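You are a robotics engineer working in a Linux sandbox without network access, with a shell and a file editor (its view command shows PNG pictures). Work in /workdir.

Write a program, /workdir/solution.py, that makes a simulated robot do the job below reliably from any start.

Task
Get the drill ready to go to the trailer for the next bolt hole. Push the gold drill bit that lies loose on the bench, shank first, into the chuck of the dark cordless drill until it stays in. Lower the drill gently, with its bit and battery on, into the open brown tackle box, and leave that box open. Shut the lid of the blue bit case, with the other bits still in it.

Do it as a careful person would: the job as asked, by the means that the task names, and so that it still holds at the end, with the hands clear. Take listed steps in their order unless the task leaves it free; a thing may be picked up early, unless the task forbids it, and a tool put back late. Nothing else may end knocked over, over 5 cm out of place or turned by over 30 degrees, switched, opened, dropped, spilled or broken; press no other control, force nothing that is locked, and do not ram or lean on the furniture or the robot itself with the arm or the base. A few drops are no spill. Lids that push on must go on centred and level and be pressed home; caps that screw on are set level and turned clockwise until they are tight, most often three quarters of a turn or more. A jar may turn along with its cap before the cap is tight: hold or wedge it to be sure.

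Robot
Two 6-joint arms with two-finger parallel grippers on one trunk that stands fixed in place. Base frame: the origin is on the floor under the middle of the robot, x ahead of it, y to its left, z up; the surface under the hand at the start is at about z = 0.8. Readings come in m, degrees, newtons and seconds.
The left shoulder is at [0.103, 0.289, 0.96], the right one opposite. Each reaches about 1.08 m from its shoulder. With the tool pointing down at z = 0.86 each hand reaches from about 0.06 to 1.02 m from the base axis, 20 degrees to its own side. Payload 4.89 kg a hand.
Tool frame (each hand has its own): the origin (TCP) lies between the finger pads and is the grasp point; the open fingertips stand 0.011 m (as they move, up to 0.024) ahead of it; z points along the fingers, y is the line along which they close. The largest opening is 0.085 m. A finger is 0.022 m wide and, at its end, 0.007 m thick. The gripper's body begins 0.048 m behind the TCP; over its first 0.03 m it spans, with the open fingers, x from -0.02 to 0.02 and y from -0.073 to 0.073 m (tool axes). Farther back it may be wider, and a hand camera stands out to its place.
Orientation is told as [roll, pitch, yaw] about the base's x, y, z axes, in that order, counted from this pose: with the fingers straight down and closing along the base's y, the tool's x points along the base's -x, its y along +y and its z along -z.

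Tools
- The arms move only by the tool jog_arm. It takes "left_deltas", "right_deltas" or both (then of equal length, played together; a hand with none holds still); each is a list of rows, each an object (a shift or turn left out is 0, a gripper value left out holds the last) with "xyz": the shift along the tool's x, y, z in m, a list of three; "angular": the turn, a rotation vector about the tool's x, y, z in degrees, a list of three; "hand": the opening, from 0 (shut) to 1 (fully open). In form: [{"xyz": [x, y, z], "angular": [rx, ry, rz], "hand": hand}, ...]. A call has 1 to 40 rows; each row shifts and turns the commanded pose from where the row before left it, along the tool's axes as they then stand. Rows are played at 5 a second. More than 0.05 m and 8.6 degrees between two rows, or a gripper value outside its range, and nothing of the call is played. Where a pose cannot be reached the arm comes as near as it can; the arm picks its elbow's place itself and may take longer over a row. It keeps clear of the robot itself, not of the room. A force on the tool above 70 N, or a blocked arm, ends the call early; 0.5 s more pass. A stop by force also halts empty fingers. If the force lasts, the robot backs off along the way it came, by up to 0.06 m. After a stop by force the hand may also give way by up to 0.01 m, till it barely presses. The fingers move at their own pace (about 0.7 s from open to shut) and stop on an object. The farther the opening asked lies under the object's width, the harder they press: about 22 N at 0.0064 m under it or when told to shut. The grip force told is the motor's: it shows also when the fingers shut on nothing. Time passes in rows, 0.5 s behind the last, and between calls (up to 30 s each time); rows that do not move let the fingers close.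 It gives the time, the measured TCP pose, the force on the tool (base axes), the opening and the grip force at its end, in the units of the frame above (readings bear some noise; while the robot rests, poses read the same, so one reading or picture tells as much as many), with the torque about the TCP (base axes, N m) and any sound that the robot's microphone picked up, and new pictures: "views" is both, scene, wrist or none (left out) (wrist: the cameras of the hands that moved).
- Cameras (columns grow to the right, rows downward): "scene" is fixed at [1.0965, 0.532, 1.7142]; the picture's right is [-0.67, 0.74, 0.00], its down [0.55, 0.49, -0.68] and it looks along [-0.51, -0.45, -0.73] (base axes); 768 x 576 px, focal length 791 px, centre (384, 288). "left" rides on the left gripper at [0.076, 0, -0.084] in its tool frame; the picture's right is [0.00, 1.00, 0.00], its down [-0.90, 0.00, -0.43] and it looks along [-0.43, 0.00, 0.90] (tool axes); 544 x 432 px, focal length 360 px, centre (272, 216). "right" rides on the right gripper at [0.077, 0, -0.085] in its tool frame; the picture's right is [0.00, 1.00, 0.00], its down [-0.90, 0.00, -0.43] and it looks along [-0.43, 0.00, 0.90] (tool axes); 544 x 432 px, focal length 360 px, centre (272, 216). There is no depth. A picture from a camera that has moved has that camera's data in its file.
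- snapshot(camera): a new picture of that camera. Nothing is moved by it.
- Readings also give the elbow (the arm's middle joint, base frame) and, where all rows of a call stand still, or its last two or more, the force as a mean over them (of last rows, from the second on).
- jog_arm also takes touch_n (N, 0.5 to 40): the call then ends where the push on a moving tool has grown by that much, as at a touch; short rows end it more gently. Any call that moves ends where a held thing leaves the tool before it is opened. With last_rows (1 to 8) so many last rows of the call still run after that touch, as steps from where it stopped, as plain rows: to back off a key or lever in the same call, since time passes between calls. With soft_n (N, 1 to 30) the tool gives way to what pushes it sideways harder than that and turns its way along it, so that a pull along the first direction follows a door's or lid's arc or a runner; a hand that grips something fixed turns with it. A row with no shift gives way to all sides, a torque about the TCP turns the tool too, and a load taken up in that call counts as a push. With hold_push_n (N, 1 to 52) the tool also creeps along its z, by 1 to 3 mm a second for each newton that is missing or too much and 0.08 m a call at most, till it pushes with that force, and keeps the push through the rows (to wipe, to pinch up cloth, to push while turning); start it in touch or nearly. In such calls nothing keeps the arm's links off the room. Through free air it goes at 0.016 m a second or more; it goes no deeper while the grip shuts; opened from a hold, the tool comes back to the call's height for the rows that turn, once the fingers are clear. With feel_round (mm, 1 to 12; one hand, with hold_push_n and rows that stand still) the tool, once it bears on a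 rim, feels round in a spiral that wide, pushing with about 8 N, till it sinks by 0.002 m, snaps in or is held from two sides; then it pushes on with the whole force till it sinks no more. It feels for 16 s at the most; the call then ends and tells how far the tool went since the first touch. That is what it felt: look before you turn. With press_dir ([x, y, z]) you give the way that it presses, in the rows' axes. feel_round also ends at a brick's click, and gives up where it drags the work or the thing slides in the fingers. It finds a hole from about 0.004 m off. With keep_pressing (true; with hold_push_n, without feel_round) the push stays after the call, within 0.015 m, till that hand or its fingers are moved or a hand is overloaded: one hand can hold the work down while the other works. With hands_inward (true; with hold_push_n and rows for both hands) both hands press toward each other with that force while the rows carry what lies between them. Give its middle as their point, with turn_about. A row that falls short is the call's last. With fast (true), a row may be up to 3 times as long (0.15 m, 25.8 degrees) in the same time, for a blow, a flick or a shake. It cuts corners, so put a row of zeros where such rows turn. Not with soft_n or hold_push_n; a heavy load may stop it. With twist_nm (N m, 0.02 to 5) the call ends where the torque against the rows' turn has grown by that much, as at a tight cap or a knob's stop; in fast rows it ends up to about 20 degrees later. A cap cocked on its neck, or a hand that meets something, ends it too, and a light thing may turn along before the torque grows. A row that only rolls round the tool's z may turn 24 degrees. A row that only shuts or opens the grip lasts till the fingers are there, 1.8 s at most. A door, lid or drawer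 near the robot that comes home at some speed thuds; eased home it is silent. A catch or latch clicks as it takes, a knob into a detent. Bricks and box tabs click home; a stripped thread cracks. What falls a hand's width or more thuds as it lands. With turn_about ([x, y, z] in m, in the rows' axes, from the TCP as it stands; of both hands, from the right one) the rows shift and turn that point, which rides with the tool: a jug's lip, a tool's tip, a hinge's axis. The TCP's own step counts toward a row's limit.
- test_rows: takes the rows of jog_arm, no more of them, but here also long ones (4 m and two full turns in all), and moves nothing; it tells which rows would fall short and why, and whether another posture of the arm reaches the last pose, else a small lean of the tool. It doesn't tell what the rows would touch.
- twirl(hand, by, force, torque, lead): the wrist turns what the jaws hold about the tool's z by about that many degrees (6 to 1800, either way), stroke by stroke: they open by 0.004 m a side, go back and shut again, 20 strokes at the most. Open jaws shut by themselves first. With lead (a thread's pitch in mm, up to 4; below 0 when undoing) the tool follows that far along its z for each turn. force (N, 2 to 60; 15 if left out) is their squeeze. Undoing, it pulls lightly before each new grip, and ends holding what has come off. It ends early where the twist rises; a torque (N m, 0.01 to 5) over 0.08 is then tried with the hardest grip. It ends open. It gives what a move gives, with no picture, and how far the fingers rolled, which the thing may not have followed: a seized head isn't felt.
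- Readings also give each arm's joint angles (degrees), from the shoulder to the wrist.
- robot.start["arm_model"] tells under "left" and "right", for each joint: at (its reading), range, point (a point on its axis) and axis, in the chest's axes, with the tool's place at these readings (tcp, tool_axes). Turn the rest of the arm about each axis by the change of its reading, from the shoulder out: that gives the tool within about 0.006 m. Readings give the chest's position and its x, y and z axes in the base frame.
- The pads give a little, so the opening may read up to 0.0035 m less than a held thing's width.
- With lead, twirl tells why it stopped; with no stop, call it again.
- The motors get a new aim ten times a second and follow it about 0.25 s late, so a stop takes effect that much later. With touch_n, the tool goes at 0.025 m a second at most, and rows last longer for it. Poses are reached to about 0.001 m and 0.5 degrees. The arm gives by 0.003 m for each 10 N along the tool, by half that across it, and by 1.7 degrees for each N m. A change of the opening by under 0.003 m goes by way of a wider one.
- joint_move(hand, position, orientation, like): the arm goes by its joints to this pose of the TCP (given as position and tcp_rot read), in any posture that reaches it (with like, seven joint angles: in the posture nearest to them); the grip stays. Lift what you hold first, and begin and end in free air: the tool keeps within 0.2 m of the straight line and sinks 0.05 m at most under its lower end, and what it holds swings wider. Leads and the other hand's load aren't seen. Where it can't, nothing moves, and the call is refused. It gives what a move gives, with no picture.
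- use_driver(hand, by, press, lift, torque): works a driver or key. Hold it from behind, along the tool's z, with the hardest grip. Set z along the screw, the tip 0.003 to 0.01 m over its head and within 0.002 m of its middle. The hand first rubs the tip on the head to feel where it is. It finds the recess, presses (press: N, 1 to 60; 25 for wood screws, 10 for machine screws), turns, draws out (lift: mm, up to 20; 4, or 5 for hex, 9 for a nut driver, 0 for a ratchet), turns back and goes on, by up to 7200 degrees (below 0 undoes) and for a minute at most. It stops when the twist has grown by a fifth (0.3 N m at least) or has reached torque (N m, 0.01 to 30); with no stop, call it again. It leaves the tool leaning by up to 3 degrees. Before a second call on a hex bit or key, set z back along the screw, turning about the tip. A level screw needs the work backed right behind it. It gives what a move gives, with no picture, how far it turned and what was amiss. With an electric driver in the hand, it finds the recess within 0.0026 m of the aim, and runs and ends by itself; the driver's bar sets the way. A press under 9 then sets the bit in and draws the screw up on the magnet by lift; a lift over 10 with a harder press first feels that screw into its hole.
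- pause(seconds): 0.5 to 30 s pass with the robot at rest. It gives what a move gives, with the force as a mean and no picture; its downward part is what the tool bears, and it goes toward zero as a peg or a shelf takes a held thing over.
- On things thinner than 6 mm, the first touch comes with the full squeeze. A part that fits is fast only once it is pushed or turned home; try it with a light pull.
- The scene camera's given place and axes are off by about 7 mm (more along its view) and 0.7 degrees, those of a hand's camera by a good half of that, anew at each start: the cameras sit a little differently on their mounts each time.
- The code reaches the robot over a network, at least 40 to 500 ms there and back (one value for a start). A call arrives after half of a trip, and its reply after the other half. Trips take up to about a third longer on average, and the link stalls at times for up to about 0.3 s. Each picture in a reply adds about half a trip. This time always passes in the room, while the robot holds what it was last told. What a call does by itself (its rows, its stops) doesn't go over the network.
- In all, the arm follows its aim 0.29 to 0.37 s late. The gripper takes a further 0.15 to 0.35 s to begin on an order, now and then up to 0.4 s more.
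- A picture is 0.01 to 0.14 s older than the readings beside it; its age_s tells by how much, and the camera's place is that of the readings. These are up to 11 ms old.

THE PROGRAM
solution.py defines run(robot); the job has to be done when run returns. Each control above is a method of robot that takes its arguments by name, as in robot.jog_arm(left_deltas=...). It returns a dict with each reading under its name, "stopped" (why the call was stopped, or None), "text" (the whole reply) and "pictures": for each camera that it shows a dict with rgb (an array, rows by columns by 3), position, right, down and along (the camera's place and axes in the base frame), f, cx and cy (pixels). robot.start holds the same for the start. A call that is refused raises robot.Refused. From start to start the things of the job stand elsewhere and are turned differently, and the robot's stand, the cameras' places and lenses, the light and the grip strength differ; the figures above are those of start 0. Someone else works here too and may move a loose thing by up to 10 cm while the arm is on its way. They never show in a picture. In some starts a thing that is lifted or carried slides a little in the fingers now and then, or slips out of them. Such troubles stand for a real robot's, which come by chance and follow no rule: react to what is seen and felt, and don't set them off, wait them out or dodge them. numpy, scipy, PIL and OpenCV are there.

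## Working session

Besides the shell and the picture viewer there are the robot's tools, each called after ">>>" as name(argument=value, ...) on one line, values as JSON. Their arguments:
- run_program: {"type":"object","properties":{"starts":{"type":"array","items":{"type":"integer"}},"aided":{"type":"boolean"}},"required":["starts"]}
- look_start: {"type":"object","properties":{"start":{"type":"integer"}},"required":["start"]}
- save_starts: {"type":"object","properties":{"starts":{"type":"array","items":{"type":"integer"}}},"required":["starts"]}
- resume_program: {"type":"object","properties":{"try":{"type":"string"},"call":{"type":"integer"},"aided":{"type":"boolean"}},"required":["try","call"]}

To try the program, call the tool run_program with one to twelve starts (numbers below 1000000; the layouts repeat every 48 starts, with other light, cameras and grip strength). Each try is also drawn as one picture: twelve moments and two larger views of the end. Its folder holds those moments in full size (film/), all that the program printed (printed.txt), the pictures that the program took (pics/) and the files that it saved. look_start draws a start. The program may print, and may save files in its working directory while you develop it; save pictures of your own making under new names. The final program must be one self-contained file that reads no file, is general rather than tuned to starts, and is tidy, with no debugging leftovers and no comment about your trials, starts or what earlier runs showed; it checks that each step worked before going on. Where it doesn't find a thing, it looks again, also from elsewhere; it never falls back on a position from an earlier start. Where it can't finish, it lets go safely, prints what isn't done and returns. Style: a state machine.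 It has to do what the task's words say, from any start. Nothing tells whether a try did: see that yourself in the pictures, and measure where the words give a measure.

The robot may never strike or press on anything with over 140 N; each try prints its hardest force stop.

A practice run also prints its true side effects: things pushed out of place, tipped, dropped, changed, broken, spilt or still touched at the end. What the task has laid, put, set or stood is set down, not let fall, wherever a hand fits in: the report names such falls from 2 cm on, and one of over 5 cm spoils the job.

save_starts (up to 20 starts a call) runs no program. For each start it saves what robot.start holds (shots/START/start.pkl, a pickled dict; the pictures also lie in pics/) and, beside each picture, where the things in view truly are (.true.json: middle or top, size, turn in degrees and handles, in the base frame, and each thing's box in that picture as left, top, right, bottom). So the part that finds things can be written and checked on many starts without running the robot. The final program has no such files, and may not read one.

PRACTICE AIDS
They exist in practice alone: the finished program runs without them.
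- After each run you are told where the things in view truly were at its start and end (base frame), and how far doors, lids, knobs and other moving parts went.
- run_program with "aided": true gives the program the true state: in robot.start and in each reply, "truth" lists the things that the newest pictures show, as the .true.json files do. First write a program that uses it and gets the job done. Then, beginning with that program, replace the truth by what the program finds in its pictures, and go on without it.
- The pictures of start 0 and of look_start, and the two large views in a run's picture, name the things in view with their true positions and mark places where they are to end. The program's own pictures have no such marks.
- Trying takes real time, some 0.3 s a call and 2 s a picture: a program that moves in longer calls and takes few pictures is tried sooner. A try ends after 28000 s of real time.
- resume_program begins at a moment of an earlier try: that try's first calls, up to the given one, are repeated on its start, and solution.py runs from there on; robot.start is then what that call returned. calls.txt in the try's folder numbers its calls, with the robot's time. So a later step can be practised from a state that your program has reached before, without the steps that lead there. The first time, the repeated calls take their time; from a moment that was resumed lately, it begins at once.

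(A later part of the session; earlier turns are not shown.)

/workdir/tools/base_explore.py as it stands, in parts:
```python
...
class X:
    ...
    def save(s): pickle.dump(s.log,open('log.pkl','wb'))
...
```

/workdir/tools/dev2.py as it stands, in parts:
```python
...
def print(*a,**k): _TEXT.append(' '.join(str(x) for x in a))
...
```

View /workdir/tmp/last_077.png

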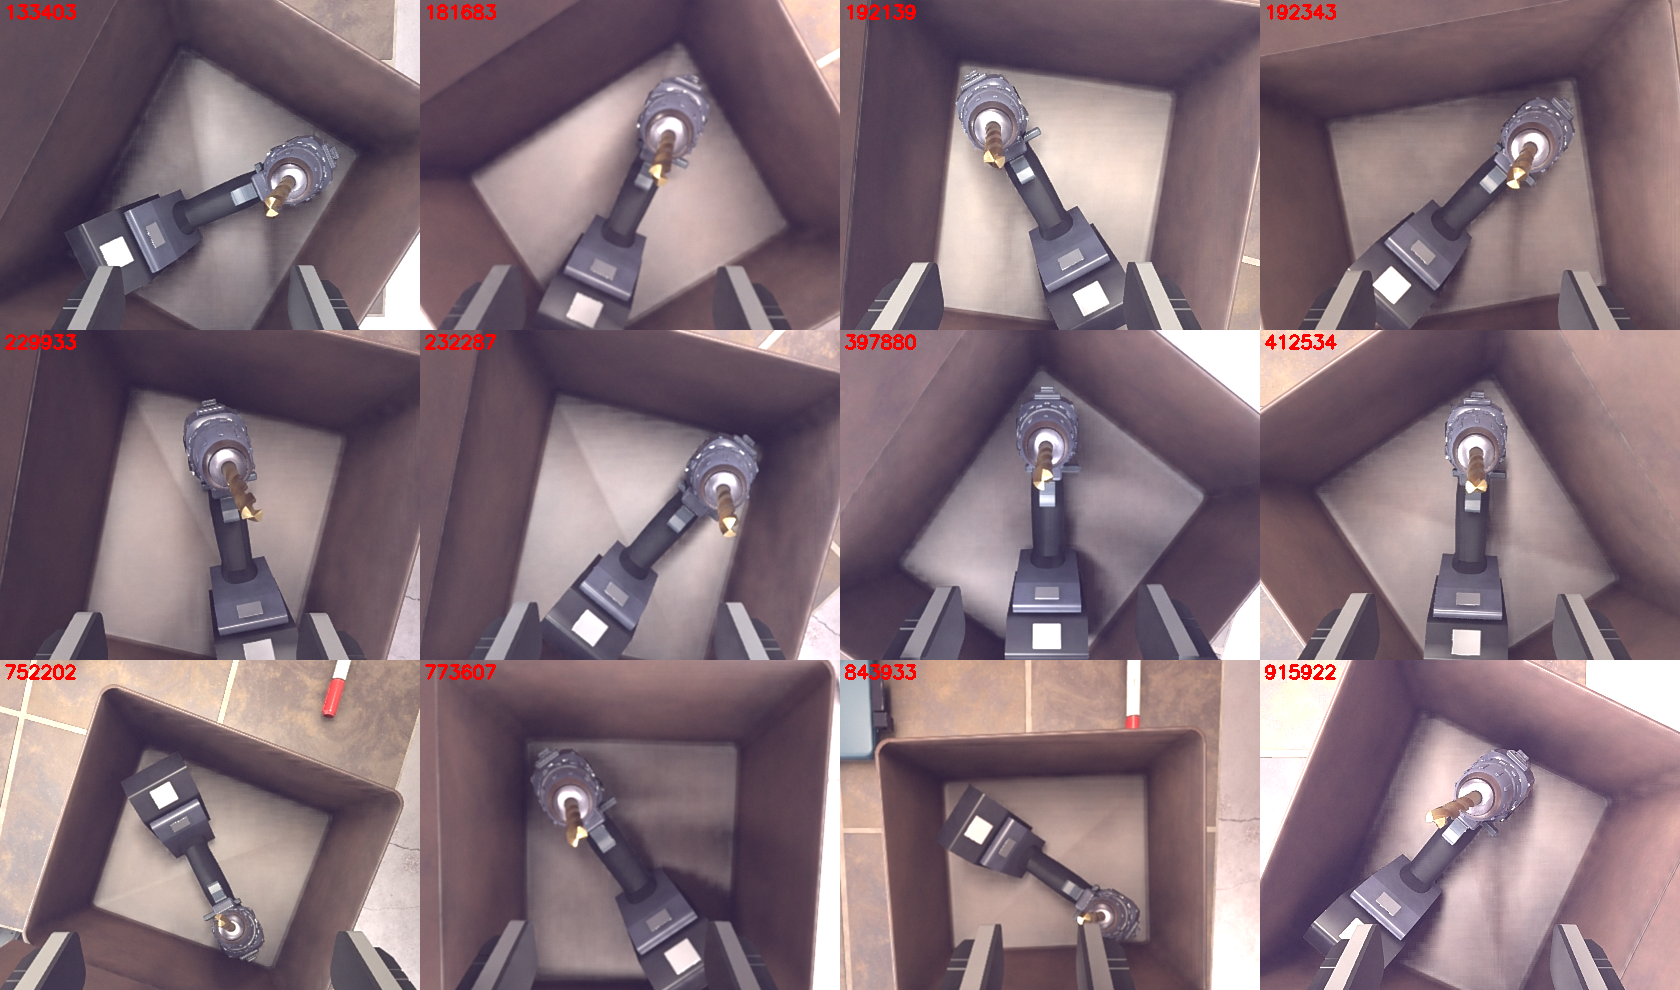

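View /workdir/tmp/ends_077.png

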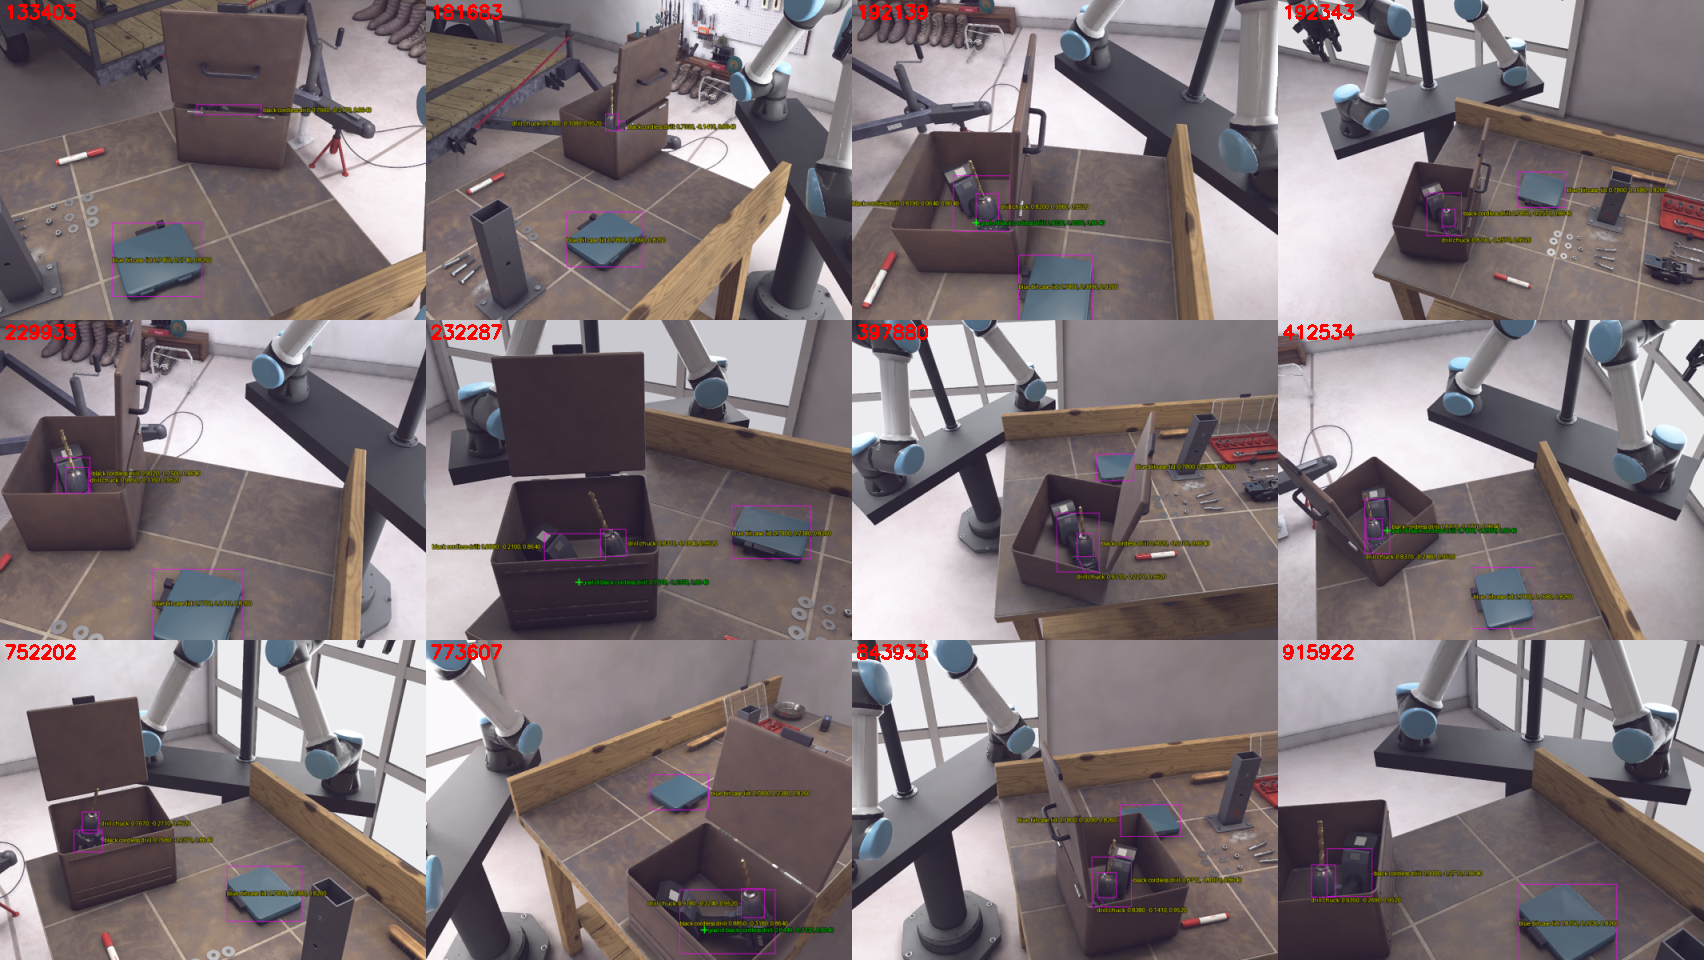

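```bash
cd /workdir && ls runs/076_start768124 runs/076_start768124/pics | head -80; for s in 768124 237914 561341; do echo == $s; cat runs/076_start$s/printed.txt; grep -n -i "left the tool\|thud" runs/076_start$s/calls.txt | cut -c1-300; done
```

```text
runs/076_start768124:
calls.txt
film
film.png
pics
printed.txt
solution.py

runs/076_start768124/pics:
000_left.json
000_left.png
000_right.json
000_right.png
000_scene.json
000_scene.png
014_left.json
014_left.png
019_left.json
019_left.png
024_left.json
024_left.png
029_right.json
029_right.png
034_right.json
034_right.png
039_right.json
039_right.png
052_left.json
052_left.png
054_right.json
054_right.png
068_right.json
068_right.png
087_left.json
087_left.png
092_left.json
092_left.png
097_left.json
097_left.png
101_right.json
101_right.png
106_right.json
106_right.png
111_right.json
111_right.png
127_right.json
127_right.png
129_left.json
129_left.png
146_left.json
146_left.png
166_left.json
166_left.png
170_left.json
170_left.png
174_left.json
174_left.png
179_right.json
179_right.png
183_right.json
183_right.png
188_right.json
188_right.png
199_right.json
199_right.png
201_left.json
201_left.png
205_right.json
205_right.png
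224_left.json
224_left.png
229_left.json
229_left.png
233_left.json
233_left.png
237_right.json
237_right.png
241_right.json
241_right.png
246_right.json
== 768124
Setback: stopped in row 8 (right hand): the held thing left the tool; the commanded pose is now the measured one
The job is done.
== 237914
Setback: stopped in row 1 (left hand): the held thing left the tool; the commanded pose is now the measured one
The job is done.
== 561341
Setback: stopped in row 13 (left hand): the held thing left the tool; the commanded pose is now the measured one
Setback: stopped in row 10 (left hand): the held thing left the tool; the commanded pose is now the measured one
The job is done.
```

```bash
cd /workdir && python - <<'E'
from PIL import Image, ImageDraw
import glob
rows=[]
for s in (768124,237914,561341):
    fs=sorted(glob.glob(f'runs/076_start{s}/film/*.png'))
    print(s,[f.split('/')[-1] for f in fs])
    ims=[Image.open(f).convert('RGB').resize((320,240)) for f in fs[:12]]
    rows.append(ims)
W=Image.new('RGB',(320*6,240*6))
for r,ims in enumerate(rows):
    for i,im in enumerate(ims):
        W.paste(im,((i%6)*320,(2*r+i//6)*240))
W.save('tmp/slips076.png')
E
sed -n 60,90p runs/076_start768124/calls.txt | cut -c1-200
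```

```text
768124 ['00_0s.png', '01_41s.png', '02_83s.png', '03_126s.png', '04_180s.png', '05_251s.png', '06_312s.png', '07_436s.png', '08_601s.png', '09_742s.png', '10_869s.png', '11_985s.png']
237914 ['00_0s.png', '01_42s.png', '02_68s.png', '03_112s.png', '04_168s.png', '05_237s.png', '06_296s.png', '07_413s.png', '08_573s.png', '09_755s.png', '10_840s.png', '11_971s.png']
561341 ['00_0s.png', '01_36s.png', '02_64s.png', '03_101s.png', '04_144s.png', '05_182s.png', '06_259s.png', '07_322s.png', '08_442s.png', '09_609s.png', '10_676s.png', '11_758s.png']
60 130.5 s jog_arm
61 133.7 s jog_arm
62 137.4 s jog_arm
63 140.4 s jog_arm
64 143.2 s jog_arm
65 146.3 s jog_arm
66 147.4 s pause
67 147.5 s snapshot
68 150.0 s jog_arm
69 152.4 s jog_arm
70 153.6 s pause
71 153.7 s snapshot
72 156.6 s jog_arm
73 159.4 s jog_arm
74 160.6 s pause
75 160.7 s snapshot
76 163.6 s jog_arm
77 166.4 s jog_arm
78 167.6 s pause
79 167.7 s snapshot
80 170.2 s jog_arm
81 172.6 s jog_arm
82 173.7 s pause
83 173.9 s snapshot
84 176.8 s jog_arm
85 179.6 s jog_arm
86 180.7 s pause
87 180.8 s snapshot
88 183.8 s jog_arm
89 186.6 s jog_arm
90 189.2 s jog_arm
```

View /workdir/tmp/slips076.png

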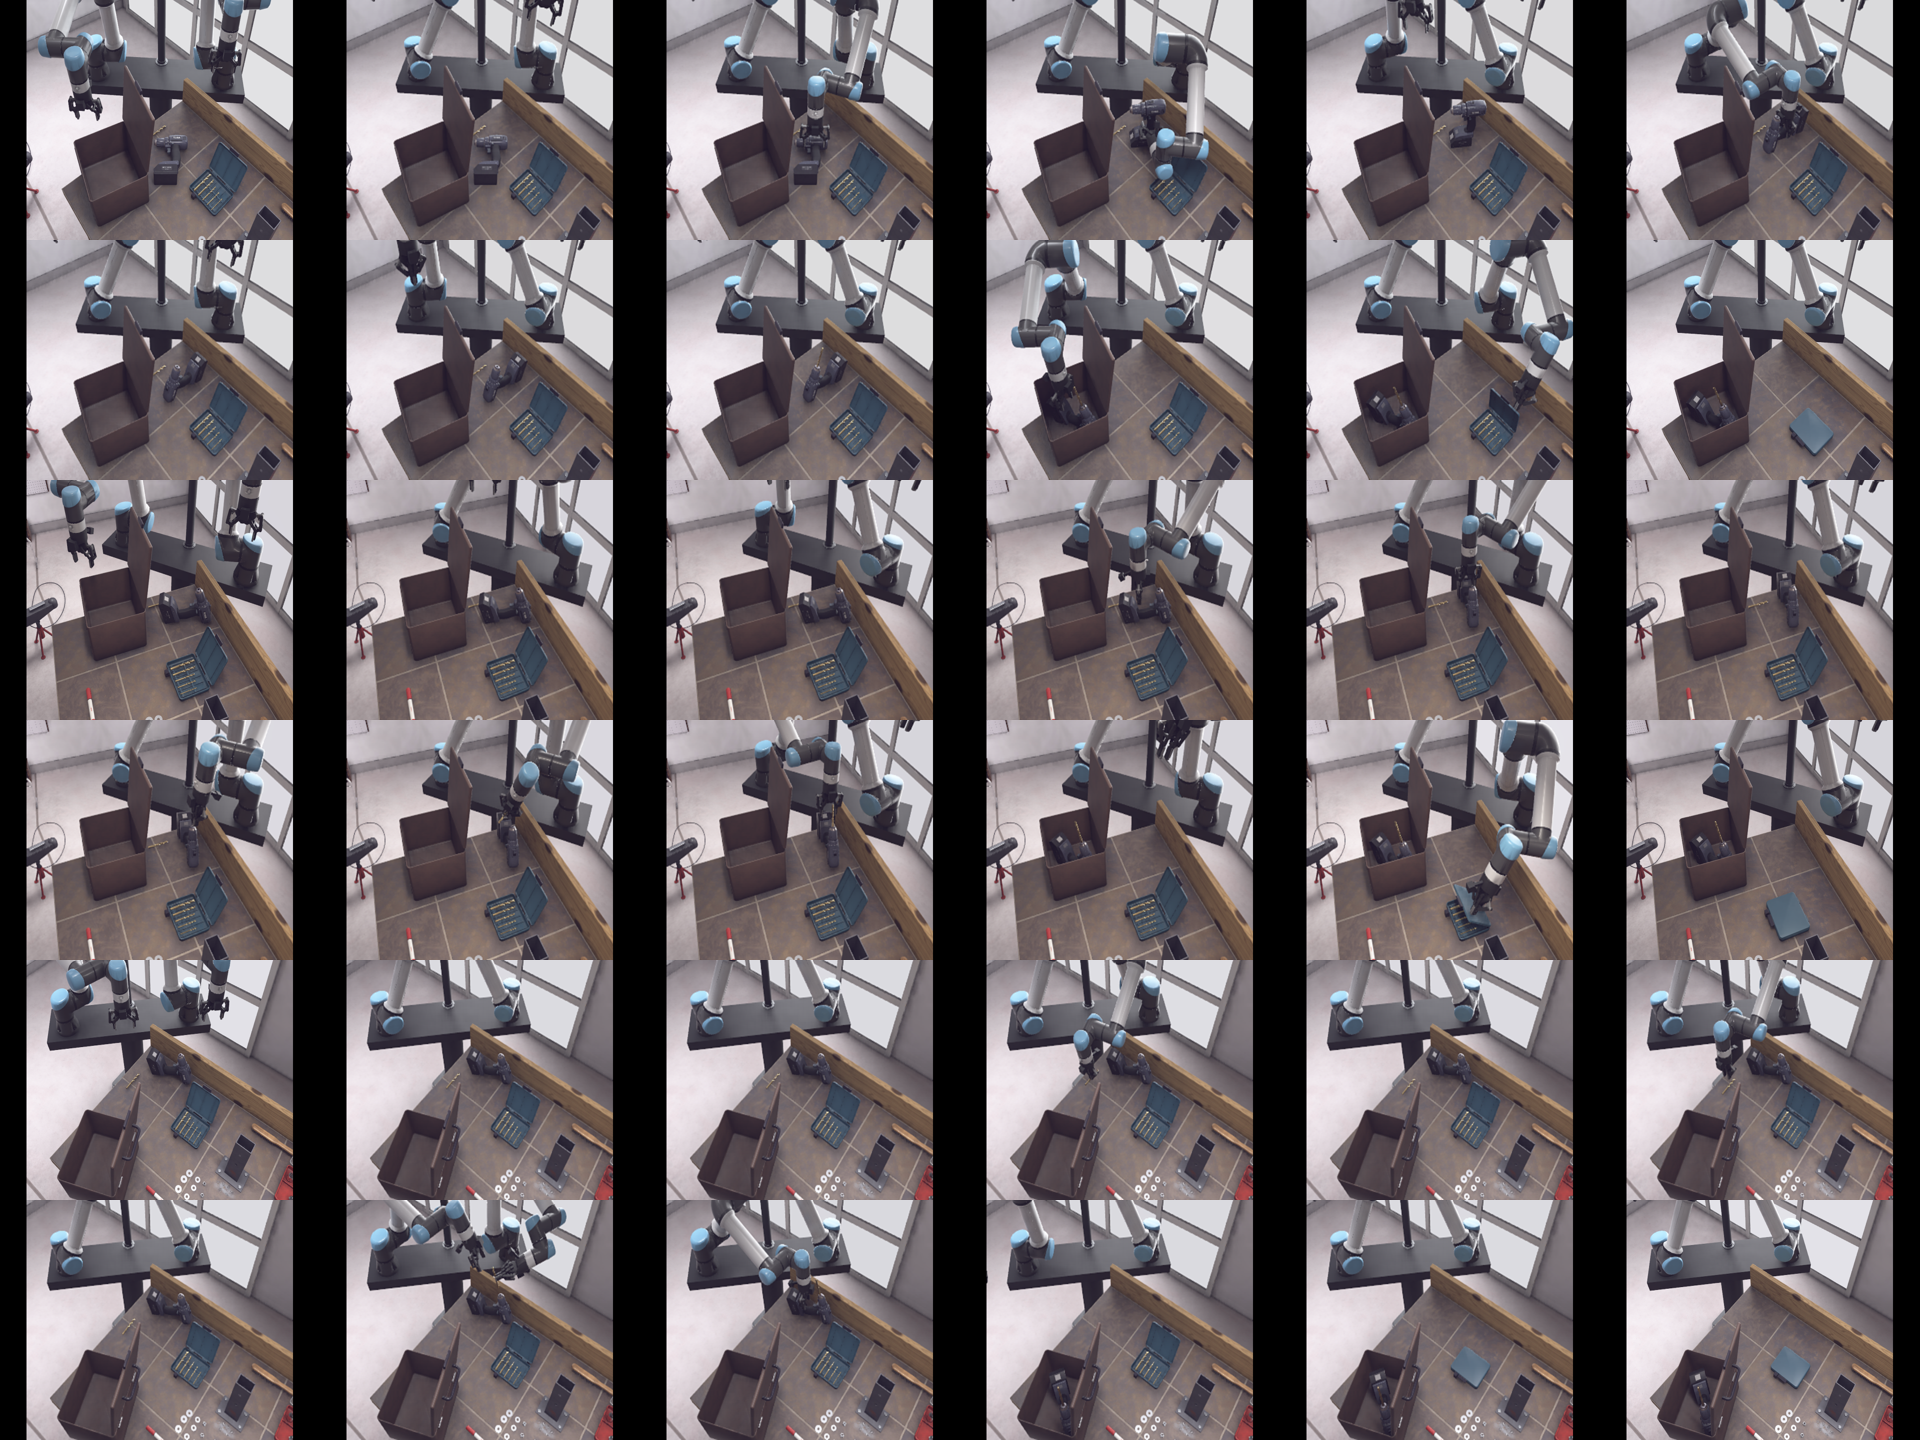

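```bash
cd /workdir && python - <<'E'
from PIL import Image, ImageDraw
import glob
fs=sorted(glob.glob('runs/076_start768124/film/*.png'))[3:9]
W=Image.new('RGB',(400*3,400*2))
for i,f in enumerate(fs):
    im=Image.open(f).convert('RGB'); w,h=im.size
    c=im.crop((int(w*.42),int(h*.42),int(w*.42)+int(h*.32),int(h*.74))).resize((400,400),Image.LANCZOS)
    ImageDraw.Draw(c).text((4,4),f.split('/')[-1],fill='yellow')
    W.paste(c,((i%3)*400,(i//3)*400))
W.save('tmp/slips076b.png')
E
ls runs/076_start768124/pics/*.png | xargs -n1 basename | tr '\n' ' '; grep -v "jog_arm\|pause\|snapshot" runs/076_start768124/calls.txt | head -20
```

```text
000_left.png 000_right.png 000_scene.png 014_left.png 019_left.png 024_left.png 029_right.png 034_right.png 039_right.png 052_left.png 054_right.png 068_right.png 087_left.png 092_left.png 097_left.png 101_right.png 106_right.png 111_right.png 127_right.png 129_left.png 146_left.png 166_left.png 170_left.png 174_left.png 179_right.png 183_right.png 188_right.png 199_right.png 201_left.png 205_right.png 224_left.png 229_left.png 233_left.png 237_right.png 241_right.png 246_right.png 259_right.png 261_left.png 269_right.png 284_right.png 286_left.png 290_left.png 295_left.png 326_left.png 330_left.png 334_left.png 338_right.png 342_right.png 347_right.png 358_right.png 360_left.png 377_left.png 398_left.png 402_left.png 406_left.png 410_right.png 415_right.png 419_right.png 427_left.png 437_right.png 446_left.png 448_right.png 466_left.png 470_left.png 475_left.png 479_right.png 483_right.png 487_right.png 495_left.png 505_right.png 
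```

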